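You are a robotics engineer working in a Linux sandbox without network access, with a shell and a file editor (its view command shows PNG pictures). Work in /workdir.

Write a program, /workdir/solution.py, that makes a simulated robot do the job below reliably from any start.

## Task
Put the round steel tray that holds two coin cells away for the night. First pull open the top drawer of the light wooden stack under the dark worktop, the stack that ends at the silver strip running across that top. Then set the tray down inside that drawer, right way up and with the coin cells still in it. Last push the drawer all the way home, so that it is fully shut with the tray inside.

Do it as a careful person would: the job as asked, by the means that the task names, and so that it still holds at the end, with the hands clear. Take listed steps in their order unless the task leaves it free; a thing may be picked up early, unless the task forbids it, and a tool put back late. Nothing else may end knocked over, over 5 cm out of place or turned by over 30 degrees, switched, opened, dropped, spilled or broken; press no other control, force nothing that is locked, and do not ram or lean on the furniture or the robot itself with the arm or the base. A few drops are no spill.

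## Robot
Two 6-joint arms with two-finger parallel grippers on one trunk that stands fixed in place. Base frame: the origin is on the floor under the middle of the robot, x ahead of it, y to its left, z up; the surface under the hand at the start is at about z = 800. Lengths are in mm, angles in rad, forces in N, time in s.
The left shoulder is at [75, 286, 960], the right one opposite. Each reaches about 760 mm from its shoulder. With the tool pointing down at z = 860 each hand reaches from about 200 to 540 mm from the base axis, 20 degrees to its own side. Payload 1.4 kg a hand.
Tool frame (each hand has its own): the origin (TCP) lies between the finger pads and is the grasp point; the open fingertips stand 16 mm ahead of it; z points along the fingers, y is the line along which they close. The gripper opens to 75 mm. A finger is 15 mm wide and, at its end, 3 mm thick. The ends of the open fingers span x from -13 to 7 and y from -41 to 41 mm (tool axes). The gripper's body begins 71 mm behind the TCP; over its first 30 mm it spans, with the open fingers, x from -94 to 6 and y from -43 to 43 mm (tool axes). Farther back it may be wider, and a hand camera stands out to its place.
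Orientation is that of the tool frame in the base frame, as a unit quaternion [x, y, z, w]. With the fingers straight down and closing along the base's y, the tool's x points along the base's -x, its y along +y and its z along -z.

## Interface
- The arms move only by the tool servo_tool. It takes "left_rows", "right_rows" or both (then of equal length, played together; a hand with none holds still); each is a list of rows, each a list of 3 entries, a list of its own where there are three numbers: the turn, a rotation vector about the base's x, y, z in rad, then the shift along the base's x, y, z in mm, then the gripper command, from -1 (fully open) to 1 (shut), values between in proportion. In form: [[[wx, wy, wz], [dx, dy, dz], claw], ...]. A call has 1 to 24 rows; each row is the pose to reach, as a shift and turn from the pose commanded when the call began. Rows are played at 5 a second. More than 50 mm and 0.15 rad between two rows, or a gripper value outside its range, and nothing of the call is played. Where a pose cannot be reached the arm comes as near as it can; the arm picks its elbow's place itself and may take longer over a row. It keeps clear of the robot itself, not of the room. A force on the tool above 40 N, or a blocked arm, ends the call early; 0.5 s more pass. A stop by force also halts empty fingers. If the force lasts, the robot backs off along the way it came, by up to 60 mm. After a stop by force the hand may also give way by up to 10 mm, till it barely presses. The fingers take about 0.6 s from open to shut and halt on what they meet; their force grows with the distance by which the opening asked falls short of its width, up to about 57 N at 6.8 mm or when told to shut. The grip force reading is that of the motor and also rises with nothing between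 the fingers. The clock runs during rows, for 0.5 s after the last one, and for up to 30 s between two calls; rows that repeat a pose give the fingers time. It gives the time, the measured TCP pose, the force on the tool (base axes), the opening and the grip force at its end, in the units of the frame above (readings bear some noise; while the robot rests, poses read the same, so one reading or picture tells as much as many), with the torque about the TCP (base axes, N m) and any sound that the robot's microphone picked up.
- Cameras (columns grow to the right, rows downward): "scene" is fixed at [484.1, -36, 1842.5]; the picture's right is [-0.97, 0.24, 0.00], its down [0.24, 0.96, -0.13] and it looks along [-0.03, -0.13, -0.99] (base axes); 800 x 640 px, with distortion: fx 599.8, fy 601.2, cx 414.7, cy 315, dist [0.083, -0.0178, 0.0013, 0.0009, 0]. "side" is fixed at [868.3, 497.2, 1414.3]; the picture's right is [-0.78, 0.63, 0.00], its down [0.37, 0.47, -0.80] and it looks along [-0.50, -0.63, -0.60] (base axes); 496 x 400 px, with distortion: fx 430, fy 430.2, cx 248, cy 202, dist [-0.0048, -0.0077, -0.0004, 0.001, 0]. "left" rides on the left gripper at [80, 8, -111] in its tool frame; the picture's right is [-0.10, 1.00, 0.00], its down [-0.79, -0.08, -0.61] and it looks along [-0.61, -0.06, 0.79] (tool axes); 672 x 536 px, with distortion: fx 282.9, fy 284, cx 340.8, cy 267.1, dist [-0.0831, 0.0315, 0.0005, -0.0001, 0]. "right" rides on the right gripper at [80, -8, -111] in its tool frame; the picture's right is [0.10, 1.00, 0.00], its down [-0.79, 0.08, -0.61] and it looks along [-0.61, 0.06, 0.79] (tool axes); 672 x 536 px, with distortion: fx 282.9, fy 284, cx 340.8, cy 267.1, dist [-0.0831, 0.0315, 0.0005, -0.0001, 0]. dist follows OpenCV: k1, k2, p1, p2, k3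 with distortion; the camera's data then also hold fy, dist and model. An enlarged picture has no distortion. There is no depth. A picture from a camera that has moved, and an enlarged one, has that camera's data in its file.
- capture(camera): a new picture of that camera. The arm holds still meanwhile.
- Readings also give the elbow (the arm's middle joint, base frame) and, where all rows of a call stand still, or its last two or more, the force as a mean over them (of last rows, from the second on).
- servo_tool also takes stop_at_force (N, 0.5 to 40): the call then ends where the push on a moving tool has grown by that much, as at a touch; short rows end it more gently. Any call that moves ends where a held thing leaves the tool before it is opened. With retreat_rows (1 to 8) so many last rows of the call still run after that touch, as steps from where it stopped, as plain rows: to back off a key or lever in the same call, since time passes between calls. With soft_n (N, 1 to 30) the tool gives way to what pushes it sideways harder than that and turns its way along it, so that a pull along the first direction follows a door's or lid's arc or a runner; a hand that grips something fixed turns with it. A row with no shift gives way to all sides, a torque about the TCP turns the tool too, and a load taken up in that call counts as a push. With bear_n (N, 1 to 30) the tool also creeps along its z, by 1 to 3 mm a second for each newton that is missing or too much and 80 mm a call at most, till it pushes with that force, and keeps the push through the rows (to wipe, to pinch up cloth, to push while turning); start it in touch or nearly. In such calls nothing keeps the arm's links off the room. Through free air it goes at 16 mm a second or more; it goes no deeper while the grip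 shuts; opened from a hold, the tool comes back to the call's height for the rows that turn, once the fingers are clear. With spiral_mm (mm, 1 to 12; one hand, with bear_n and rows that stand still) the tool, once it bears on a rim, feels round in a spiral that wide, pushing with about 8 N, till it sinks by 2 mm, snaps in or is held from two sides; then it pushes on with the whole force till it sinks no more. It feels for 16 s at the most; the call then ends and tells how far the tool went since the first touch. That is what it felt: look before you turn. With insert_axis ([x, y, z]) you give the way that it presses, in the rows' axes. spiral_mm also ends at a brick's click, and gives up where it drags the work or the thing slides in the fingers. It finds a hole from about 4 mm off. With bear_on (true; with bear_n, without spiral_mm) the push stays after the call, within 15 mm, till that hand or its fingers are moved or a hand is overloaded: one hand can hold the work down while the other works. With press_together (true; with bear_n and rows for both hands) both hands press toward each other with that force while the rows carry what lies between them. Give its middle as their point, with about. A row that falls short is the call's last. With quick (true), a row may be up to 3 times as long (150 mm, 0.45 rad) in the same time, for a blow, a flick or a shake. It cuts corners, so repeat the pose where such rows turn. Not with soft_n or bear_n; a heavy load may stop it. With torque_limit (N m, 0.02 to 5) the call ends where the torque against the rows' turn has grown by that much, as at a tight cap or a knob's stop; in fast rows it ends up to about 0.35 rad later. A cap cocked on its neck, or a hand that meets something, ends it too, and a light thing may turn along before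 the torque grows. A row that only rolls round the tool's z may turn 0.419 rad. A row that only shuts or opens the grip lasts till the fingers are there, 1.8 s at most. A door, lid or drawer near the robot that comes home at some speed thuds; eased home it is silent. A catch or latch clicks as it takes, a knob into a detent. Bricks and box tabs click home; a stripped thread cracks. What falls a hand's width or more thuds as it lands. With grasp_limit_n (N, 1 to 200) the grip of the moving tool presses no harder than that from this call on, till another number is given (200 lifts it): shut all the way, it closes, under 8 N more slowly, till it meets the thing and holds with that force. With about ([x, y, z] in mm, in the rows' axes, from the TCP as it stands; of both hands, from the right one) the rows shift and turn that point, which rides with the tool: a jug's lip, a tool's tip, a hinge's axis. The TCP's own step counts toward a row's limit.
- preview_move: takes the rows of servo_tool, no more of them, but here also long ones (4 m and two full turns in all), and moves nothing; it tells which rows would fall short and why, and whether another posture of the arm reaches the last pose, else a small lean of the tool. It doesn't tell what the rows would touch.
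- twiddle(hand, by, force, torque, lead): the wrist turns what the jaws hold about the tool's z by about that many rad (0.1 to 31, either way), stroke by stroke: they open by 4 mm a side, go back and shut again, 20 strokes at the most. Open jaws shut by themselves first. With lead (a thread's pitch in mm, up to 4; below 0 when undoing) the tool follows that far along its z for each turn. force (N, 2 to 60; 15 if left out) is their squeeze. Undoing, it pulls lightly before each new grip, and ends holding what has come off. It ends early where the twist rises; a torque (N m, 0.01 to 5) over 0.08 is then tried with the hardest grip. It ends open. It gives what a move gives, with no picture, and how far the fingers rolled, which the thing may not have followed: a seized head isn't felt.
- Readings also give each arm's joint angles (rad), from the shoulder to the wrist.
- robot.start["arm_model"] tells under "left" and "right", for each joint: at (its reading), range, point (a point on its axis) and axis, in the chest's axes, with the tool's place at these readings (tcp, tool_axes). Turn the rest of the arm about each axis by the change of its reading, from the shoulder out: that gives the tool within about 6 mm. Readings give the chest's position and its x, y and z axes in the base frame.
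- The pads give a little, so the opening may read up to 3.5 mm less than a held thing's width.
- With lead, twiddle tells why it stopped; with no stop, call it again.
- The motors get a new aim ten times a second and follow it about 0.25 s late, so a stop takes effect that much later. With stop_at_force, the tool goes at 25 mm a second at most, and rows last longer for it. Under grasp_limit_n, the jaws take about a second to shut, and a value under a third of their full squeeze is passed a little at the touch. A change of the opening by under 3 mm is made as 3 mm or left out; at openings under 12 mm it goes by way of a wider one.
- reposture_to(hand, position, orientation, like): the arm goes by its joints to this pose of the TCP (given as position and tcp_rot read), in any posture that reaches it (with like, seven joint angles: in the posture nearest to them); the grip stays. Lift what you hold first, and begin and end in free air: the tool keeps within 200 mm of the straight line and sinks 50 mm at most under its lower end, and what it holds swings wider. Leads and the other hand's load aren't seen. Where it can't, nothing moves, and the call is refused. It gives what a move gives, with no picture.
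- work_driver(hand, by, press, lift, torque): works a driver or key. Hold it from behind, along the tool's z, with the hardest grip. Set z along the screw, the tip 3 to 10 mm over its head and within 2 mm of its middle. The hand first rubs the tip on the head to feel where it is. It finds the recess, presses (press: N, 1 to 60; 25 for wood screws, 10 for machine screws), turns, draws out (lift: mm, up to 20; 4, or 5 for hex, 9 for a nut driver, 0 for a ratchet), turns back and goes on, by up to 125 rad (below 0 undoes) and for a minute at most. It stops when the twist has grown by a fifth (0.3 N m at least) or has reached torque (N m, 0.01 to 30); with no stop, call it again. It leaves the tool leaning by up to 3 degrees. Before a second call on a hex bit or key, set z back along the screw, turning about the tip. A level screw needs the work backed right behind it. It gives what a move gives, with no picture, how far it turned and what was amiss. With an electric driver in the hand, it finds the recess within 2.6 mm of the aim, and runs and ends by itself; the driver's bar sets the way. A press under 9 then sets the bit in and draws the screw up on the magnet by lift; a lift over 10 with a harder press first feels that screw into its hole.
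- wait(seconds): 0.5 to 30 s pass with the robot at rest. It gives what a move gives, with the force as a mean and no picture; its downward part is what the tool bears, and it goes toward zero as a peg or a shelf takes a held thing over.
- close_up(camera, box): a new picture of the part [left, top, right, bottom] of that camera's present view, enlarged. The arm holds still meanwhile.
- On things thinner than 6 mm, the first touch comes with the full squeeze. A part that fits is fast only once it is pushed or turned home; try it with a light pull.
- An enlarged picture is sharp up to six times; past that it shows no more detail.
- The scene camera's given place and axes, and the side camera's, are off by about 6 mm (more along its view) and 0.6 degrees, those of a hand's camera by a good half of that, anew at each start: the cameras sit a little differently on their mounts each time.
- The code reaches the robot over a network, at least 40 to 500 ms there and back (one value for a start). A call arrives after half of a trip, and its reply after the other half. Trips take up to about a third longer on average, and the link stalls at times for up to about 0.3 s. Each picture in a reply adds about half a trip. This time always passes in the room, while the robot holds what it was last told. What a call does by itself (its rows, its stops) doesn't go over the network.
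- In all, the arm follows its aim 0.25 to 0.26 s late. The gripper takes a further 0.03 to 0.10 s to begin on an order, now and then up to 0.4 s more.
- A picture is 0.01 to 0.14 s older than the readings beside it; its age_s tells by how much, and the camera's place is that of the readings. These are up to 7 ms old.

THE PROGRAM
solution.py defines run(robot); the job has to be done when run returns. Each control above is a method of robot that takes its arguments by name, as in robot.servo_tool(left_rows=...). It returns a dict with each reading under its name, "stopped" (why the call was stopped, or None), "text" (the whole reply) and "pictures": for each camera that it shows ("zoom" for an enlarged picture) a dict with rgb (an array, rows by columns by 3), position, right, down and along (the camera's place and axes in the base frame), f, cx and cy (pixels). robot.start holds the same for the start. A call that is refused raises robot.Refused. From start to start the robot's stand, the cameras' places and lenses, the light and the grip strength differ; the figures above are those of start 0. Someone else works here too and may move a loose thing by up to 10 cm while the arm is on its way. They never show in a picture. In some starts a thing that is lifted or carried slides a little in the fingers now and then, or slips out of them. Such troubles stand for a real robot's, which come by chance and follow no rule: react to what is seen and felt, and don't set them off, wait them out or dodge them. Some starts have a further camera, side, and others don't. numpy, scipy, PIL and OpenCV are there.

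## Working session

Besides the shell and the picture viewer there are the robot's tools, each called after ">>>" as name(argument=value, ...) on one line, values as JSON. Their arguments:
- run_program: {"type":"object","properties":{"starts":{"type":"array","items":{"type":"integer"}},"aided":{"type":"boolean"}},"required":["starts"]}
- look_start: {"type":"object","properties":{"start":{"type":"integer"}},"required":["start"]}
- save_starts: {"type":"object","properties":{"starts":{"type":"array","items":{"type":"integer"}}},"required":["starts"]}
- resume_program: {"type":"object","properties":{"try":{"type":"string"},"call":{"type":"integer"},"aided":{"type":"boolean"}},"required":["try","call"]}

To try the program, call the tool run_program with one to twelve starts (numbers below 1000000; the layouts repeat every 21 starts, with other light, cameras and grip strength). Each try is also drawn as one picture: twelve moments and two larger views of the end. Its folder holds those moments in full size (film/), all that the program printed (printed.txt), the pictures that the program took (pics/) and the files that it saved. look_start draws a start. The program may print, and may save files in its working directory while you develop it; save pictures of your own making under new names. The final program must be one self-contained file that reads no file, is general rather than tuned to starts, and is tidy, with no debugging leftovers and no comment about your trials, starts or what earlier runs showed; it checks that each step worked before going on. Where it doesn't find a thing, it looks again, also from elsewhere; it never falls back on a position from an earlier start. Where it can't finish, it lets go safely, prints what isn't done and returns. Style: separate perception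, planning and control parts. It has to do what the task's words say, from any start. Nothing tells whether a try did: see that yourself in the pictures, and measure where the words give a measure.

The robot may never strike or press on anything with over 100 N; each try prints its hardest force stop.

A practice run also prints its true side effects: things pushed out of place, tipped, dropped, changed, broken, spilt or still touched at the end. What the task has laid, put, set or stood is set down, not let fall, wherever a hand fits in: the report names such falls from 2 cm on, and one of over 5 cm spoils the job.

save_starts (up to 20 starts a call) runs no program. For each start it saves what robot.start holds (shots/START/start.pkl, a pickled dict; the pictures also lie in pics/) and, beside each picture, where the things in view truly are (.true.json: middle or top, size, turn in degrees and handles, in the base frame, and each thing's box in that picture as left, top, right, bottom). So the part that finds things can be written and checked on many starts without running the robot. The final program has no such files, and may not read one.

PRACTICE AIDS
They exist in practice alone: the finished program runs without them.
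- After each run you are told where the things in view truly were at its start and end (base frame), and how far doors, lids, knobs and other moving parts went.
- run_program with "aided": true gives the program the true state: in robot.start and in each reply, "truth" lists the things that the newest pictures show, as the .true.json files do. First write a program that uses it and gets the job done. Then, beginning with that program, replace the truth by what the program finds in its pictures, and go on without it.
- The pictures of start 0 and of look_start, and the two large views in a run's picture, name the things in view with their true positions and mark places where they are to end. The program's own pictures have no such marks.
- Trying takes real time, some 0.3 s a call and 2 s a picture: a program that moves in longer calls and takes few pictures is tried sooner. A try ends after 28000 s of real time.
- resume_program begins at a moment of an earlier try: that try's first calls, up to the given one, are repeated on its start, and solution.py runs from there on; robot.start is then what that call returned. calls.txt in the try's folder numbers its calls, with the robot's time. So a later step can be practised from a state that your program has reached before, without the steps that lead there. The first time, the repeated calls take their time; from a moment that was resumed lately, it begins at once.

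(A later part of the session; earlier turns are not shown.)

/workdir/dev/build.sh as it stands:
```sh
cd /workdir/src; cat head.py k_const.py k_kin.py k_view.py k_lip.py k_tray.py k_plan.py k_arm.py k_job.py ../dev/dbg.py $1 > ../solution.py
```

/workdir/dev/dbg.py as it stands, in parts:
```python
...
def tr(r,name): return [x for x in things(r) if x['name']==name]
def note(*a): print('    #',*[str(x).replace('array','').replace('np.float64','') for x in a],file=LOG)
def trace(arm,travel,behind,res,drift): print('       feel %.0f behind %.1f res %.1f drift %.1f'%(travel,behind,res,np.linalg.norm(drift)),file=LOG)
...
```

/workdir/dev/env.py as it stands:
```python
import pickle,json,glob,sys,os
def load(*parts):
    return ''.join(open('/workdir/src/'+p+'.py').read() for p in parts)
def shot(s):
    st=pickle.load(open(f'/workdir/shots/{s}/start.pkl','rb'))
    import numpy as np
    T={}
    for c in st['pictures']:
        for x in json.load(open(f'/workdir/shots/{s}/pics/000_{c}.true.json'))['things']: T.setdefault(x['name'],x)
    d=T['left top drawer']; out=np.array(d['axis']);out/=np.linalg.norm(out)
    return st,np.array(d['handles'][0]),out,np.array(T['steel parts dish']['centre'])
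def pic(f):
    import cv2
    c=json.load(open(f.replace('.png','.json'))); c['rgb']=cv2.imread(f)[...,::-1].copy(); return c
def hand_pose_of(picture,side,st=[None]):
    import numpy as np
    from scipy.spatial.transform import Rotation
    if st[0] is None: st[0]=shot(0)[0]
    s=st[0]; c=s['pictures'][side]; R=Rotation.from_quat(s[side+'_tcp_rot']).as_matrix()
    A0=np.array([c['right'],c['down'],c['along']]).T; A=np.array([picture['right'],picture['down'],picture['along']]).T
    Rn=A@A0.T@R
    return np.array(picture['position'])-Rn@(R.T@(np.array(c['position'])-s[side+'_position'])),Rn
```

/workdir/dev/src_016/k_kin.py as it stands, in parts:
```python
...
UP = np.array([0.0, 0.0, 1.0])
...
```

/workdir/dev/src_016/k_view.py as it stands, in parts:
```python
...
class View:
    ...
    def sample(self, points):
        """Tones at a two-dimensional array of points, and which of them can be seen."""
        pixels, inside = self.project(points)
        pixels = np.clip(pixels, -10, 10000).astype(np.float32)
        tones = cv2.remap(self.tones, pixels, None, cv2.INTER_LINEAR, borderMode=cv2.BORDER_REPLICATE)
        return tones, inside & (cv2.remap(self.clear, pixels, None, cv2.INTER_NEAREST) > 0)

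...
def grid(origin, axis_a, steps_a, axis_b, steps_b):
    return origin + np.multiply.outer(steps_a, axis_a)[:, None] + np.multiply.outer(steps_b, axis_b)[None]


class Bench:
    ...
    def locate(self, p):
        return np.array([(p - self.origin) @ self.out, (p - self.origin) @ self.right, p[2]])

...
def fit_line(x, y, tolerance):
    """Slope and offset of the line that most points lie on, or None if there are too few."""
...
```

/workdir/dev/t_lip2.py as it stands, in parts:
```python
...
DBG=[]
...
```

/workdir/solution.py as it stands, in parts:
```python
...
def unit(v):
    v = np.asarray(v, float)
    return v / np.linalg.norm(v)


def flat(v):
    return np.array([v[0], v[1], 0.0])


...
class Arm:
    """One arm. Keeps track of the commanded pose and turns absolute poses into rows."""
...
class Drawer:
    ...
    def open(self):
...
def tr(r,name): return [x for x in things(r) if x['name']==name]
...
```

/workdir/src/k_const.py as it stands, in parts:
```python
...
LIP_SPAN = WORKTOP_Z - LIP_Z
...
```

```bash
cd /workdir; grep -v "feel" runs/021_start2/log.txt | tail -32; grep -n -A12 prepush runs/021_start2/log.txt | head -30; head -5 runs/021_start2/calls.txt; cat runs/021_start2/printed.txt | head -30
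```

```text
pull     98.6 aim [ 332.8 -153.6  740.7] at [ 333.  -152.7  741. ] F [-6.6 -0.5  0.2] gap 19.0 q3 2.30 op 340 [343.5] []  
let go  103.2 aim [ 357.9 -153.1  743. ] at [ 357.7 -151.9  739.8] F [-1.9  0.2 -2.8] gap 44.0 q3 2.34 op 340 [343.6] []  
    # candidate [-158.  -44.  830.] 0.6016062
    # room 84.3938 19.0
    # sight [-170.  -24.  830.] 0.6750095 (([-170.2,  -27.4,  822.3]), (1.9296096851140856))
sight   115.4 aim [-104.6   48.5  968.1] at [-103.1   51.   970. ] F [ 4.1  8.7 -2.7] gap 40.0 q3 1.14 op 340 [343.6] [([-171, -39, 815], 0)]  
    # sight [-174.2  -29.4  822.3] 0.61251956 (([-174.9,  -30.7,  821.6]), (2.2462120261124308))
sight   118.8 aim [-134.7   36.4  869.7] at [-133.    34.7  877.4] F [ 0.7 -0.6  1.5] gap 40.0 q3 1.24 op 340 [343.6] [([-171, -39, 815], 0)]  
    # sight [-174.9  -30.7  821.6] 0.6140522 (([-174.7,  -32.3,  822.3]), (2.4157524407259547))
sight   122.7 aim [-145.2   23.5  850. ] at [-144.7   23.   854.9] F [-2.5 -5.3  1.3] gap 40.0 q3 1.16 op 340 [343.6] [([-171, -39, 815], 0)]  
at rim  128.1 aim [-151.9    9.2  819.1] at [-150.2   11.5  823.1] F [4.3 7.  1. ] gap 40.0 q3 1.09 op 340 [343.6] [([-171, -39, 815], 0)]  
closed  131.1 aim [-151.9    9.2  819.1] at [-151.8    9.5  823.4] F [3.1 5.7 0. ] gap 4.6 q3 1.07 op 340 [343.6] [([-171, -41, 815], 0)]  
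lift    133.8 aim [-151.8    9.5  857.3] at [-150.9    9.4  850.4] F [ -7.  -12.4  -3. ] gap 4.5 q3 1.00 op 340 [343.6] [([-171, -40, 839], 1)]  
    # held (([-0.2,  4.6, -3.6]), ([ 0.3, -2.3,  0.9]))
over    139.8 aim [147.3  70.3 859.8] at [146.8  68.4 857.5] F [-0.7 -3.7 -3. ] gap 4.5 q3 2.03 op 340 [343.6] [([161, 15, 846], 1)]  
    # held None
down    143.9 aim [145.7  70.5 717.1] at [147.2  67.9 721.5] F [1.2 1.9 1. ] gap 4.5 q3 2.14 op 340 [343.6] [([160, 15, 712], 1)]  
down    147.2 aim [145.5  69.4 633.6] at [147.2  69.2 636.9] F [0.8 2.3 0.5] gap 4.5 q3 2.07 op 340 [343.6] [([158, 17, 627], 1)]  
    # held None
rest    156.1 aim [146.1  71.2 601.6] at [147.3  66.3 613.1] F [-0.4  5.4  9.5] gap 4.5 q3 2.02 op 340 [343.6] [([157, 14, 605], 1)]  
unload  157.9 aim [147.3  66.3 609.1] at [147.4  66.5 613. ] F [0.3 4.5 5.9] gap 4.5 q3 2.02 op 340 [343.6] [([158, 13, 605], 1)]  
open    159.6 aim [147.3  66.3 609.1] at [147.5  63.4 614.1] F [0.6 2.  3.5] gap 29.4 q3 2.01 op 340 [343.6] [([158, 13, 605], 0)]  
away    161.2 aim [147.5  74.6 641.9] at [147.8  75.8 638.1] F [ 0.1 -2.8 -6.3] gap 29.4 q3 2.10 op 340 [343.6] [([158, 13, 605], 0)]  
    # sight [159.6  19.  612.3] 0.47662517 (([156.4,  19.3, 614.2]), (3.693155028161174))
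sight   162.9 aim [147.5  74.6 711.9] at [145.8  74.2 708.2] F [ 0.5 -3.9 -4. ] gap 29.4 q3 2.17 op 340 [343.6] [([158, 13, 605], 0)]  
prepush 181.3 aim [ 349.5 -149.7  698.6] at [ 350.5 -149.9  700.7] F [ 2.5 -1.3  2.4] gap 0.0 q3 2.45 op 340 [343.6] []  
push    186.4 aim [  20. -150.  701.] at [ 215.1 -148.9  695.6] F [5.9 0.8 1.3] gap 0.0 q3 2.16 op 340 [227.3] []  
home    213.7 aim [ -58.  -152.1  699.7] at [ 137.9 -148.3  695.8] F [6.5 1.4 5.1] gap 0.0 q3 1.91 op 340 [150.9] []  
push    216.4 aim [  20. -150.  701.] at [ 208.3 -149.4  693.9] F [-1.9  0.1 -2.8] gap 0.0 q3 2.14 op 340 [150.9] []  
home    243.7 aim [ -58.  -145.3  688.3] at [ 133.3 -149.4  693.4] F [ 5.8 -0.   4.7] gap 0.0 q3 1.89 op 340 [146.4] []  
push    246.3 aim [  20. -150.  701.] at [ 209.5 -149.   693.6] F [-1.2  0.2 -3.1] gap 0.0 q3 2.15 op 340 [146.4] []  
home    273.9 aim [ -58.  -145.7  687.3] at [ 132.4 -149.4  693.4] F [5.2 1.7 4.8] gap 0.0 q3 1.89 op 340 [145.4] []  
65:prepush 181.3 aim [ 349.5 -149.7  698.6] at [ 350.5 -149.9  700.7] F [ 2.5 -1.3  2.4] gap 0.0 q3 2.45 op 340 [343.6] []  
66-push    186.4 aim [  20. -150.  701.] at [ 215.1 -148.9  695.6] F [5.9 0.8 1.3] gap 0.0 q3 2.16 op 340 [227.3] []  
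67-       feel 3 behind 1.1 res 5.3 drift 0.0
68-       feel 6 behind 0.6 res 5.2 drift 0.3
69-       feel 9 behind 1.3 res 5.4 drift 0.1
70-       feel 12 behind 0.5 res 5.5 drift 0.3
71-       feel 15 behind 1.3 res 5.8 drift 0.2
72-       feel 18 behind 1.2 res 5.9 drift 0.1
73-       feel 21 behind 0.9 res 5.4 drift 0.2
74-       feel 24 behind 1.5 res 5.4 drift 0.4
75-       feel 27 behind 1.5 res 6.9 drift 0.2
76-       feel 30 behind 1.0 res 5.3 drift 0.3
77-       feel 33 behind 1.1 res 5.3 drift 0.4
1 3.4 s servo_tool
2 5.6 s servo_tool
3 5.9 s capture
4 10.3 s servo_tool
5 12.2 s servo_tool
Not done: the drawer did not go all the way home
```

```bash
cd /workdir; cat > dev/x3.py <<'EOF'

def run(robot):
    arm=Arm(robot,'left')
    d=tr(robot.start,'left top drawer')
    print(robot.start['text'][:600])
    print([k for k in robot.start])
    st=pickle.load(open('/workdir/shots/2/start.pkl','rb')) if False else None
    out=unit(flat(OUT))
    arm.opening=0
    rows=[[[0,0,0],(-out*8.9*(i+1)).tolist(),1.0] for i in range(24)]
    r=robot.servo_tool(left_rows=rows)
    print(r['text']); print(r['stopped'])
EOF
python3 - <<'EOF'
import sys; sys.path.insert(0,'/workdir/dev')
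from env import *
st,h,out,t=shot(2)
open('/workdir/dev/x3.py','a').write('OUT=%s\n'%out.tolist())
EOF
sh dev/build.sh ../dev/x3.py; tail -3 solution.py
```

```text
    r=robot.servo_tool(left_rows=rows)
    print(r['text']); print(r['stopped'])
OUT=[-0.7071067811865476, 0.7071067811865476, 0.0]
```

>>> resume_program(try="021_start2", call=111, aided=true)

```text
start 2: the program ran to its end; ended at 183 s after 1 calls; force stops 0; side effects: drawer b1 is still touched; picture: runs/022_start2/film.png
truly, at the start (base frame, mm): left top drawer middle [651.0, -225.0, 635.0], slid to 0.0 (shut 0.0, open 360.0); steel parts dish middle [672.0, -177.0, 815.0], turned -135.0 degrees; cooling fan middle [335.0, -791.0, 814.0], turned to -0.0 degrees (shut 0.0, open 360.0); usb board middle [480.0, -727.0, 803.0], turned 84.0 degrees; clock battery middle [434.0, -806.0, 819.0], turned -130.0 degrees; clock battery lead middle [425.0, -835.0, 818.0]; opened laptop middle [288.0, -897.0, 814.0], turned -130.0 degrees
truly, at the end (base frame, mm): left top drawer middle [410.0, 16.0, 635.0], slid to 340.5 (shut 0.0, open 360.0); steel parts dish middle [403.0, 14.0, 605.0], turned -99.0 degrees; left top drawer top [453.0, -27.0, 590.0], turned -135.0 degrees; used 240 GB drive middle [453.0, 143.0, 593.0], turned -132.0 degrees; coin cell middle [405.0, 29.0, 606.0], turned -99.0 degrees; used 256 GB drive middle [524.0, 72.0, 593.0], turned -139.0 degrees; coin cell middle [401.0, 0.0, 606.0], turned -99.0 degrees; 2 GB memory module middle [588.0, 9.0, 591.0], turned -135.0 degrees; plug charger middle [496.0, -69.0, 602.0], turned -115.0 degrees; cooling fan middle [335.0, -791.0, 814.0], turned to -0.0 degrees (shut 0.0, open 360.0); 4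 GB memory module middle [619.0, -23.0, 591.0], turned -135.0 degrees; usb board middle [480.0, -727.0, 803.0], turned 84.0 degrees; usb stick middle [552.0, -97.0, 594.0], turned -135.0 degrees; clock battery middle [434.0, -806.0, 819.0], turned -130.0 degrees; computer mouse middle [418.0, -161.0, 609.0], turned -130.0 degrees; opened laptop middle [288.0, -897.0, 814.0], turned -130.0 degrees
truly, parts that move: left top drawer slides from 0 (shut) to 360 (open) mm: 0 at the start, 0 to 343.6 on the way, 340.5 at the end; cooling fan turns from 0 (shut) to 360 (open) degrees: -0 at the start, -0 to -0 on the way, -0 at the end; far left top drawer slides from 0 (shut) to 360 (open) mm: 0 at the start, 0 to 0 on the way, 0 at the end; left second drawer slides from 0 (shut) to 360 (open) mm: 0 at the start, 0 to 0 on the way, 0 at the end; old laptop lid turns from 0 (shut) to 130 (open) degrees: -0 at the start, -0 to -0 on the way, -0 at the end
time_s: 181.3
left_position: [382.0, 263.9, 705.6]
left_tcp_rot: [-0.344, 0.732, -0.533, 0.248]
left_contact_force: [-0.2, 1.9, 2.2]
left_wrist_torque: [0.0, 0.02, -0.03]
left_finger_gap: 0.0
left_grasp_force: 37.8
left_joint angles: [-0.408, 1.267, 0.0, 2.447, -1.515, 0.553, 1.021]
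left_elbow: [310.1, 408.0, 1039.0]
right_position: [229.2, -479.6, 996.7]
right_tcp_rot: [0.392, 0.92, -0.001, -0.003]
right_contact_force: [1.0, -0.4, -1.0]
right_wrist_torque: [-0.07, 0.02, -0.01]
right_finger_gap: 29.4
right_grasp_force: 0.0
right_joint angles: [-0.81, 0.077, 0.0, 1.681, 1.389, 1.576, -0.003]
ri
['stopped', 'text', 'time_s', 'left_position', 'left_tcp_rot', 'left_contact_force', 'left_wrist_torque', 'left_finger_gap', 'left_grasp_force', 'left_joint angles', 'left_elbow', 'right_position', 'right_tcp_rot', 'right_contact_force', 'right_wrist_torque', 'right_finger_gap', 'right_grasp_force', 'right_joint angles', 'right_elbow', "left joints allow a turn about the tool's z of", 'chest position', 'chest axes', 'truth', 'pictures', 'arm_model']
time_s: 182.9
left_position: [396.4, 248.6, 701.9]
left_tcp_rot: [-0.356, 0.734, -0.529, 0.234]
left_contact_force: [-3.6, 4.7, 0.8]
left_wrist_torque: [-0.08, 0.15, -0.06]
left_finger_gap: 0.0
left_grasp_force: 38.3
left_joint angles: [-0.332, 1.269, 0.0, 2.412, -1.51, 0.625, 1.1]
left_elbow: [317.1, 388.0, 1037.8]
left hand out of reach, approached as far as the arm can: row 4 (row 4: joint 4 at its end (1 is at the shoulder); short by 10.0 mm and 0.017 rad)
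right_position: [229.2, -479.6, 996.8]
right_tcp_rot: [0.392, 0.92, -0.001, -0.003]
right_contact_force: [0.5, -0.4, -1.6]
right_wrist_torque: [-0.07, 0.01, 0.04]
right_finger_gap: 29.4
right_grasp_force: 0.1
right_joint angles: [-0.81, 0.077, 0.0, 1.681, 1.389, 1.576, -0.003]
right_elbow: [88.1, -328.9, 1223.0]
left joints allow a turn about the tool's z of: [0.698, -0.349]
chest position: [-0.2, -0.1, 960.0]
chest axes: [[1.0, 0.0, 0.0001], [0.0, 1.0, -0.0001], [-0.0001, 0.0001, 1.0]]
None
```

```bash
cd /workdir; cat dev/t_lip.py; cat dev/t_lip2.py; cat dev/t_plan.py; ls runs/021_start3/pics | head -30
```

```text
import sys; sys.path.insert(0,'/workdir/dev')
from env import *
DBG=[]
exec(load('head','k_const','k_kin','k_view','k_lip'))
np.set_printoptions(precision=1,suppress=True)
for s in range(12):
    D=pickle.load(open(f'/workdir/runs/020_start{s}/lip.pkl','rb'))
    line=f'{s:2d} '
    for k,d in enumerate(D):
        b=Bench(d['origin'],d['out']); v=View(d['pic'],d['pose'],d['gap'])
        r=find_lip(v,b,d['pull'][1])
        if r is None: line+=' | None'; continue
        line+=' | cam %3.0f out %5.1f z %5.1f n %3d %3d'%(v.position[2]-r[1]+749,r[0],r[1],*DBG[-1][1:])
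    h=np.array(D[0]['drawer'][0]['handles'][0]); print(line,'| true',b.locate(h))
import sys; sys.path.insert(0,'/workdir/dev')
from env import *
DBG=[]
exec(load('head','k_const','k_kin','k_view','k_lip'))
ims=[]
run,s=sys.argv[1],int(sys.argv[2])
st,Hd,out,dish=shot(s); b=Bench(Hd+(2-12)*out,out); side='right' if out[1]<0 else 'left'; right=150 if side=='right' else -150
for f in sorted(glob.glob(f'/workdir/runs/{run}_start{s}/pics/*_{side}.png'))[1:7]:
    P=pic(f); v=View(P,hand_pose_of(P,side),75)
    H,Rr=np.arange(680,880,0.5),right+np.arange(-150,151,1.0)
    px,_=v.project(grid(b.origin,UP,H,b.right,Rr)); im=cv2.remap(np.ascontiguousarray(P['rgb'][...,::-1]),px.astype(np.float32),None,cv2.INTER_LINEAR)
    im=(255*(im/255.)**0.6).astype(np.uint8)
    tones,seen=v.sample(grid(b.origin,UP,H,b.right,Rr)); im[~seen]//=3
    n=len(DBG); r=find_lip(v,b,right); print(f[-12:],r,DBG[n:])
    ims.append(im[::-1])
cv2.imwrite('/workdir/pics/m.png',np.hstack(ims))
import sys,time; sys.path.insert(0,'/workdir/dev')
from env import *
DBG=[]
def note(*a): print(*a)
exec(load('head','k_const','k_kin','k_view','k_tray','k_plan'))
np.set_printoptions(precision=2,suppress=True)
for s in (0,1,2):
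    st,H,out,dish=shot(s)
    for d in (-35,-18,0,18,35):
        b=Bench(H+(2+d)*out,out); t=time.time()
        spot=choose_spot(b); t=time.time()-t
        if spot is None: print(s,d,None); continue
        R=plan_push(b,spot,345)
        side=choose_carrier(b,Tray(dish+15*UP,UP),340)
        lim=side and place_limits(b,side)
        print(s,d,spot,[(lambda k: k and (k.slant,k.ajar))(plan_strokes(Bench(b.at(e,0,0),out),spot)) for e in (0,-25,25)],'push',None if R is None else round(np.degrees(np.arcsin(R[2,2]))),'%.2fs'%t,side,lim,side and [plan_place(b,side,stowed_tray(b,340,r)) is not None for r in lim])
    b=Bench(H+2*out,out)
    print('  moved:',[(lambda t,sd: sd and (sd[0],round(np.degrees(np.arccos(-plan_grasp(b,sd,t)[1][2,2])))))(t:=Tray(dish+15*UP+100*turned(out,a),UP),choose_carrier(b,t,340)) for a in range(0,360,30)])
    f=sorted(glob.glob(f'/workdir/runs/016_start{s}/pics/*_scene.png'))[-1]
    find_free_place(View(pic(f)),b,drawer_middle(320),place_limits(b,choose_carrier(b,Tray(dish+15*UP,UP),340)))
000_left.json
000_left.png
000_right.json
000_right.png
000_scene.json
000_scene.png
000_side.json
000_side.png
004_scene.json
004_scene.png
010_left.json
010_left.png
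013_left.json
013_left.png
018_left.json
018_left.png
081_scene.json
081_scene.png
082_scene.json
082_scene.png
084_right.json
084_right.png
089_right.json
089_right.png
093_right.json
093_right.png
103_right.json
103_right.png
107_right.json
107_right.png
```

```bash
cd /workdir; cat > src/k_lip.py <<'EOF'
def find_lip(view, bench, right):
    """Out and height of the lower edge of the shut drawer's lip at right, from a hand's camera level with
    it, or None. The top edge of the worktop lies a known way above it, which gives the distance."""
    heights, rights = np.arange(680, 880, 0.5), np.arange(-200, 201, 1.5)
    tones, seen = view.sample(grid(bench.origin, UP, heights, bench.right, rights))
    kernel = np.repeat([-1 / 6, 0, 1 / 6], [6, 1, 6])[:, None]
    seen = cv2.erode(seen.astype(np.uint8), np.ones_like(kernel, np.uint8)) > 0
    greyer = -cv2.filter2D(tones[..., 1] + tones[..., 2], -1, kernel) * seen * (heights < 800)[:, None]
    good = greyer.max(0) > 0.15  # wood below, metal above
    line = fit_line(rights[good], heights[greyer.argmax(0)][good], 1.0)
    if line is None:
        return None
    above = heights[:, None] - np.polyval(line, rights)
    face = (above > 0.55 * LIP_SPAN) & (above < 0.7 * LIP_SPAN)
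    light = np.exp(tones[..., 0])
    beyond = (light > 1.5 * (light * face).sum(0) / np.maximum(face.sum(0), 1)) & (above > 0.7 * LIP_SPAN)
    spans = above[beyond.argmax(0), np.arange(len(rights))]  # up to where the dark face first ends
    spans = spans[beyond.any(0) & (spans < 1.4 * LIP_SPAN) & (seen | (above < 0) | (above > spans)).all(0)]
    if len(spans) < 20:
        return None
    scale = LIP_SPAN / np.percentile(spans, 30)
    camera_out, camera_right, camera_z = bench.locate(view.position)
    z = np.polyval(line, camera_right + (right - camera_right) / scale)
    DBG.append((line,len(spans),np.percentile(spans,[10,30,50,70,90])))
    return camera_out * (1 - scale), camera_z + (z - camera_z) * scale


EOF
sed -i 's/n %3d %3d.%(v.position\[2\]-r\[1\]+749,r\[0\],r\[1\],\*DBG\[-1\]\[1:\])/n %3d sp %4.1f'"'"'%(v.position[2]-r[1]+749,r[0],r[1],DBG[-1][1],DBG[-1][2][3]-DBG[-1][2][0])/' dev/t_lip.py; python3 dev/t_lip.py; for s in 0 1 2 3 4 5; do python3 dev/t_lip2.py 021 $s | cut -c1-75,130-220 | sed 's/np.float64//g'; done
```

```text
 0  | cam 810 out -12.5 z 723.7 n  91 sp  0.4 | cam 803 out -12.8 z 725.4 n  93 sp  0.6 | cam 837 out  -8.7 z 725.3 n  73 sp  0.3 | cam 782 out -14.8 z 726.0 n  94 sp  0.5 | true [ -2.4   8.3 759. ]
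 1  | cam 760 out   5.8 z 774.2 n  84 sp  0.5 | cam 754 out   7.3 z 774.6 n  74 sp  0.4 | cam 787 out   2.6 z 773.7 n  96 sp  0.5 | cam 733 out  11.6 z 774.1 n  74 sp  0.4 | true [ -0.3  16.6 759. ]
 2  | cam 801 out -28.5 z 733.4 n  93 sp  0.7 | cam 792 out -28.5 z 735.2 n  95 sp  0.5 | cam 826 out -26.3 z 734.1 n  76 sp  0.5 | cam 771 out -28.3 z 736.1 n  96 sp  0.6 | true [-13.4   8.6 759. ]
 3  | cam 806 out -16.0 z 725.6 n  93 sp  0.4 | cam 801 out -16.3 z 727.4 n  95 sp  0.6 | cam 833 out -13.3 z 726.8 n  76 sp  0.4 | cam 781 out -18.9 z 727.3 n  95 sp  0.7 | true [ -4.3  -5.1 759. ]
 4  | cam 781 out   0.4 z 750.6 n  93 sp  0.5 | cam 776 out   1.2 z 751.5 n  95 sp  0.5 | cam 811 out  -0.3 z 750.1 n  90 sp  0.7 | cam 753 out   2.8 z 752.4 n  72 sp  0.4 | true [  8.3  -1.1 759. ]
 5  | cam 791 out -23.5 z 743.7 n  94 sp  0.4 | cam 784 out -22.7 z 744.8 n  96 sp  0.4 | cam 816 out -21.8 z 744.1 n  78 sp  0.4 | cam 762 out -22.2 z 745.8 n  74 sp  0.6 | true [ -5.8   2.6 759. ]
 6  | cam 784 out   0.2 z 750.5 n  95 sp  0.4 | cam 777 out   1.2 z 751.7 n  97 sp  0.6 | cam 809 out   1.3 z 750.9 n  77 sp  0.3 | cam 754 out   3.0 z 752.2 n  73 sp  0.4 | true [ 13.6   5.1 759. ]
 7  | cam 760 out   3.7 z 773.9 n  84 sp  0.3 | cam 755 out   5.7 z 773.5 n  72 sp  0.3 | cam 787 out   0.5 z 773.0 n  94 sp  0.3 | cam 734 out   9.5 z 773.5 n  72 sp  0.3 | true [  4.8  18.7 759. ]
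 8  | cam 775 out -22.4 z 756.7 n  95 sp  0.3 | cam 774 out -21.5 z 756.9 n  96 sp  0.4 | cam 803 out -22.5 z 756.4 n  95 sp  0.4 | cam 748 out -19.2 z 758.3 n  74 sp  0.6 | true [-14.8  -0.6 759. ]
 9  | cam 769 out   2.2 z 763.3 n  84 sp  0.4 | cam 764 out   3.4 z 763.7 n  71 sp  0.8 | cam 798 out  -0.6 z 762.4 n  93 sp  0.5 | cam 744 out   7.5 z 763.2 n  72 sp  0.4 | true [ -3.8  -1.1 759. ]
10  | cam 806 out -25.7 z 728.8 n  77 sp  0.4 | cam 802 out -24.8 z 729.7 n  84 sp  0.4 | cam 832 out -23.2 z 728.9 n  77 sp  0.4 | cam 777 out -27.3 z 731.0 n  79 sp  0.4 | true [ -8.  -14.8 759. ]
11  | cam 780 out -11.0 z 752.5 n  94 sp  0.4 | cam 778 out -10.2 z 752.9 n  95 sp  0.4 | cam 809 out -11.6 z 751.4 n  93 sp  0.7 | cam 754 out  -8.8 z 753.6 n  71 sp  0.6 | true [  2.6  -1.4 759. ]
009_left.png ((-3.562195135886855), (725.5554174195797)([49.68284161, 49.97181406, 50.11632487, 50.29369344, 50.52937426]))]
013_left.png ((-3.8909627222077985), (729.6687734587925y([49.41924989, 49.55152096, 49.67143107, 49.85303079, 55.67221478]))]
017_left.png ((-3.4360573824444587), (727.9814118994)) 49.8134238 , 49.93911077, 50.05396601, 50.18096956, 50.43372153]))]
050_left.png ((6.78882720087833), (726.7918286249343)) 49.60178717, 52.94040158, 53.46397705, 56.58381194, 59.07261146]))]
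055_left.png ((-5.351053118063027), (726.61895173756)) 49.40479479, 49.5436602 , 49.67207558, 49.80220235, 50.35646603]))]
059_left.png ((-3.714757770484583), (730.229503053045))[49.37520767, 49.58386502, 51.55641954, 53.26769242, 55.75396968]))]
08_right.png ((20.92067622189208), (775.9078537560576))[57.98844454, 58.15608146, 58.27919794, 58.4121606 , 58.60963488]))]
12_right.png ((16.60215191931162), (776.0114451316614))[56.88649072, 57.07636905, 57.19564451, 57.36287349, 57.53010247]))]
32_right.png ((22.636098899816243), (776.1672226188034)([58.20845149, 58.39314058, 58.50845149, 58.6598925 , 58.84563896]))]
35_right.png ((16.66415166759415), (776.6026495716696))[56.77642979, 56.98927291, 57.16173906, 57.37593605, 57.61208684]))]
39_right.png ((17.79835155913712), (775.6253529798568))[57.43061495, 57.62483599, 57.79081981, 57.9644857 , 58.1644857 ]))]
60_right.png ((14.947252886297607), (775.6004236964704)y([55.47036336, 55.64677846, 55.76556604, 55.88992847, 56.04665665]))]
009_left.png ((-5.8840037179486), (735.4365298754655)) ([49.26399387, 49.42215271, 49.42881767, 49.91364913, 50.41418539]))]
014_left.png ((4.3458648457739875), (739.6142914541972)ay([51.51197463, 52.76692123, 53.92267235, 56.58485967, 58.85991939]))]
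018_left.png ((-5.026888146704026), (737.1579305177536)ay([49.47264302, 49.48014297, 49.95831621, 49.96821998, 50.45985466]))]
010_left.png ((-5.904251277229247), (727.1648054385375)ay([49.01489842, 49.31743607, 49.6465875 , 49.87938686, 55.58424009]))]
013_left.png ((8.173851000121548), (730.9577135410826))y([49.53215406, 54.41399909, 56.82681091, 58.05320205, 59.31502493]))]
018_left.png ((-4.427334185437613), (728.7024423711354)ay([49.41617014, 49.65096534, 49.76989214, 49.91622805, 50.07038268]))]
10_right.png ((4.1695604452332375), (752.3762854722949)52.18653135, 52.34047312, 52.48421053, 52.60273796, 52.81390258]))]
14_right.png ((5.237237239228477), (753.1700085622214))[52.77512887, 52.94874027, 53.08890438, 53.22906848, 53.43592205]))]
009_left.png ((-6.201519669465779), (745.7158781390938)([49.03242106, 49.28174179, 49.52653402, 49.81955289, 50.5159301 ]))]
013_left.png ((1.5922139161903874), (747.5611609933503)([49.15982537, 51.63066616, 52.74884941, 53.97200584, 55.87166395]))]
018_left.png ((-5.1498745352530415), (746.587872156835)([49.14544305, 49.44993678, 49.70272369, 49.91642091, 50.58204096]))]
```

```bash
cd /workdir; python3 dev/t_lip2.py 021 3 >/dev/null; cp pics/m.png pics/m3.png; python3 dev/t_lip2.py 021 2 > /dev/null; python3 -c "
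import cv2,numpy as np
a=cv2.imread('pics/m3.png');b=cv2.imread('pics/m.png');cv2.imwrite('pics/m.png',np.hstack([a,b])[60:330])"
```

```text
(no output)
```

View /workdir/pics/m.png

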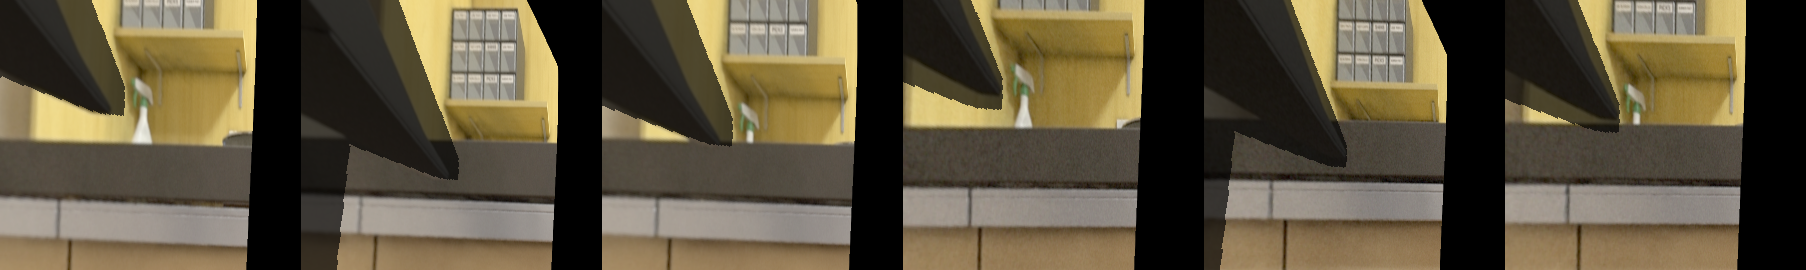

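```bash
cd /workdir; python3 - <<'EOF'
s=open('src/k_lip.py').read()
a=s.index("    face = (above"); b=s.index("    spans = above[")
s=s[:a]+"""    face = seen & (above > 0.55 * LIP_SPAN) & (above < 0.7 * LIP_SPAN)
    beyond = (np.linalg.norm(tones - np.median(tones[face], axis=0), axis=-1) > 0.4) & (above > 0.6 * LIP_SPAN)
"""+s[b:]
s=s.replace("""    spans = spans[beyond.any(0) & (spans < 1.4 * LIP_SPAN) & (seen | (above < 0) | (above > spans)).all(0)]
""","""    in_view = (seen | (above < 0) | (above > spans)).all(0)
    spans = spans[in_view & (spans > 0.7 * LIP_SPAN) & (spans < 1.4 * LIP_SPAN)]
""")
open('src/k_lip.py','w').write(s)
EOF
cat src/k_lip.py | sed -n 10,22p; python3 dev/t_lip.py; for s in 0 1 2 3 4 5; do python3 dev/t_lip2.py 021 $s | sed 's/np.float64//g' | python3 -c "
import sys,re
for l in sys.stdin: print(l[:12],[round(float(x),1) for x in re.findall(r'-?\d+\.\d*(?:e-?\d+)?',l[12:])][:2],[round(float(x),1) for x in re.findall(r'-?\d+\.\d*',l[12:])][-5:])"; done
```

```text
    line = fit_line(rights[good], heights[greyer.argmax(0)][good], 1.0)
    if line is None:
        return None
    above = heights[:, None] - np.polyval(line, rights)
    face = seen & (above > 0.55 * LIP_SPAN) & (above < 0.7 * LIP_SPAN)
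    beyond = (np.linalg.norm(tones - np.median(tones[face], axis=0), axis=-1) > 0.4) & (above > 0.6 * LIP_SPAN)
    spans = above[beyond.argmax(0), np.arange(len(rights))]  # up to where the dark face first ends
    in_view = (seen | (above < 0) | (above > spans)).all(0)
    spans = spans[in_view & (spans > 0.7 * LIP_SPAN) & (spans < 1.4 * LIP_SPAN)]
    if len(spans) < 20:
        return None
    scale = LIP_SPAN / np.percentile(spans, 30)
    camera_out, camera_right, camera_z = bench.locate(view.position)
 0  | cam 810 out -12.9 z 723.6 n  91 sp  0.4 | cam 803 out -13.3 z 725.2 n  93 sp  0.6 | cam 837 out  -8.8 z 725.2 n  73 sp  0.4 | cam 782 out -15.4 z 725.8 n  94 sp  0.7 | true [ -2.4   8.3 759. ]
 1  | cam 760 out   5.5 z 774.2 n  84 sp  0.8 | cam 754 out   7.1 z 774.6 n  74 sp  0.6 | cam 787 out   2.3 z 773.6 n  96 sp  0.6 | cam 733 out  11.3 z 774.1 n  74 sp  0.5 | true [ -0.3  16.6 759. ]
 2  | cam 801 out -28.5 z 733.4 n  93 sp  0.7 | cam 792 out -28.5 z 735.2 n  95 sp  0.1 | cam 826 out -26.3 z 734.1 n  76 sp  1.1 | cam 771 out -30.4 z 735.8 n  96 sp  0.2 | true [-13.4   8.6 759. ]
 3  | cam 807 out -16.9 z 725.3 n  93 sp  0.5 | cam 801 out -16.6 z 727.3 n  95 sp  0.5 | cam 833 out -13.8 z 726.6 n  76 sp  0.3 | cam 782 out -19.8 z 727.1 n  95 sp  0.9 | true [ -4.3  -5.1 759. ]
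 4  | cam 781 out   0.2 z 750.5 n  89 sp  0.5 | cam 776 out   1.1 z 751.4 n  92 sp  0.5 | cam 811 out  -0.3 z 750.0 n  89 sp  0.6 | cam 753 out   2.6 z 752.4 n  72 sp  0.5 | true [  8.3  -1.1 759. ]
 5  | cam 791 out -24.2 z 743.6 n  94 sp  0.4 | cam 784 out -23.4 z 744.7 n  96 sp  0.4 | cam 816 out -22.0 z 744.0 n  78 sp  0.5 | cam 762 out -22.9 z 745.8 n  75 sp  0.5 | true [ -5.8   2.6 759. ]
 6  | cam 784 out  -0.2 z 750.4 n  95 sp  0.4 | cam 777 out   0.9 z 751.7 n  97 sp  0.6 | cam 809 out   1.0 z 750.8 n  77 sp  0.4 | cam 754 out   2.2 z 752.2 n  73 sp  0.4 | true [ 13.6   5.1 759. ]
 7  | cam 760 out   3.4 z 773.8 n  84 sp  0.3 | cam 755 out   5.7 z 773.5 n  72 sp  0.3 | cam 787 out   0.4 z 773.0 n  94 sp  0.3 | cam 734 out   9.2 z 773.5 n  72 sp  0.4 | true [  4.8  18.7 759. ]
 8  | cam 776 out -22.9 z 756.6 n  95 sp  0.4 | cam 774 out -22.1 z 756.8 n  96 sp  0.4 | cam 804 out -22.7 z 756.4 n  95 sp  0.6 | cam 748 out -20.0 z 758.3 n  74 sp  0.7 | true [-14.8  -0.6 759. ]
 9  | cam 769 out   1.6 z 763.2 n  84 sp  0.4 | cam 764 out   3.0 z 763.7 n  71 sp  0.7 | cam 798 out  -0.6 z 762.4 n  93 sp  0.3 | cam 744 out   6.9 z 763.2 n  72 sp  0.4 | true [ -3.8  -1.1 759. ]
10  | cam 806 out -25.7 z 728.8 n  73 sp  0.7 | cam 802 out -24.9 z 729.6 n  74 sp  0.3 | cam 832 out -23.2 z 728.9 n  72 sp  0.3 | cam 777 out -27.6 z 731.0 n  77 sp  0.3 | true [ -8.  -14.8 759. ]
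11  | cam 780 out -11.6 z 752.4 n  94 sp  0.5 | cam 778 out -10.8 z 752.8 n  95 sp  0.5 | cam 809 out -11.9 z 751.3 n  93 sp  0.9 | cam 754 out  -9.3 z 753.6 n  71 sp  0.6 | true [  2.6  -1.4 759. ]
009_left.png [-4.0, 725.5] [49.7, 49.9, 50.0, 50.1, 50.2]
013_left.png [-4.5, 729.7] [49.2, 49.3, 49.5, 49.6, 49.8]
017_left.png [-4.2, 727.9] [49.6, 49.7, 49.8, 49.9, 50.1]
050_left.png [-9.8, 728.4] [47.9, 48.4, 48.6, 48.7, 48.9]
055_left.png [-6.3, 726.6] [49.1, 49.3, 49.4, 49.5, 49.7]
059_left.png [-4.7, 730.2] [49.0, 49.2, 49.3, 49.4, 49.7]
08_right.png [20.5, 775.9] [57.8, 58.0, 58.2, 58.4, 58.7]
12_right.png [16.5, 776.0] [56.8, 57.0, 57.2, 57.4, 57.7]
32_right.png [22.2, 776.2] [58.0, 58.2, 58.4, 58.7, 58.9]
35_right.png [16.5, 776.6] [56.7, 56.9, 57.2, 57.4, 57.8]
39_right.png [17.6, 775.6] [57.3, 57.6, 57.8, 58.0, 58.3]
60_right.png [14.6, 775.5] [55.3, 55.5, 55.7, 55.9, 56.4]
009_left.png [-5.9, 735.4] [48.9, 49.4, 49.4, 49.4, 49.9]
014_left.png [-3.8, 739.7] [49.5, 49.5, 49.9, 50.3, 50.4]
018_left.png [-5.1, 737.2] [49.0, 49.5, 49.5, 50.0, 50.4]
010_left.png [-6.0, 727.1] [48.9, 49.3, 49.5, 49.7, 49.9]
013_left.png [-4.3, 730.7] [49.2, 49.4, 49.5, 49.7, 50.0]
018_left.png [-5.4, 728.6] [49.2, 49.4, 49.5, 49.6, 49.7]
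10_right.png [3.9, 752.4] [52.1, 52.2, 52.4, 52.5, 52.8]
14_right.png [5.1, 753.2] [52.7, 52.9, 53.0, 53.2, 53.4]
009_left.png [-6.8, 745.7] [48.9, 49.1, 49.3, 49.5, 49.9]
013_left.png [-3.4, 747.8] [49.0, 49.7, 50.0, 50.3, 50.6]
018_left.png [-6.0, 746.6] [48.9, 49.2, 49.5, 49.8, 50.1]
```

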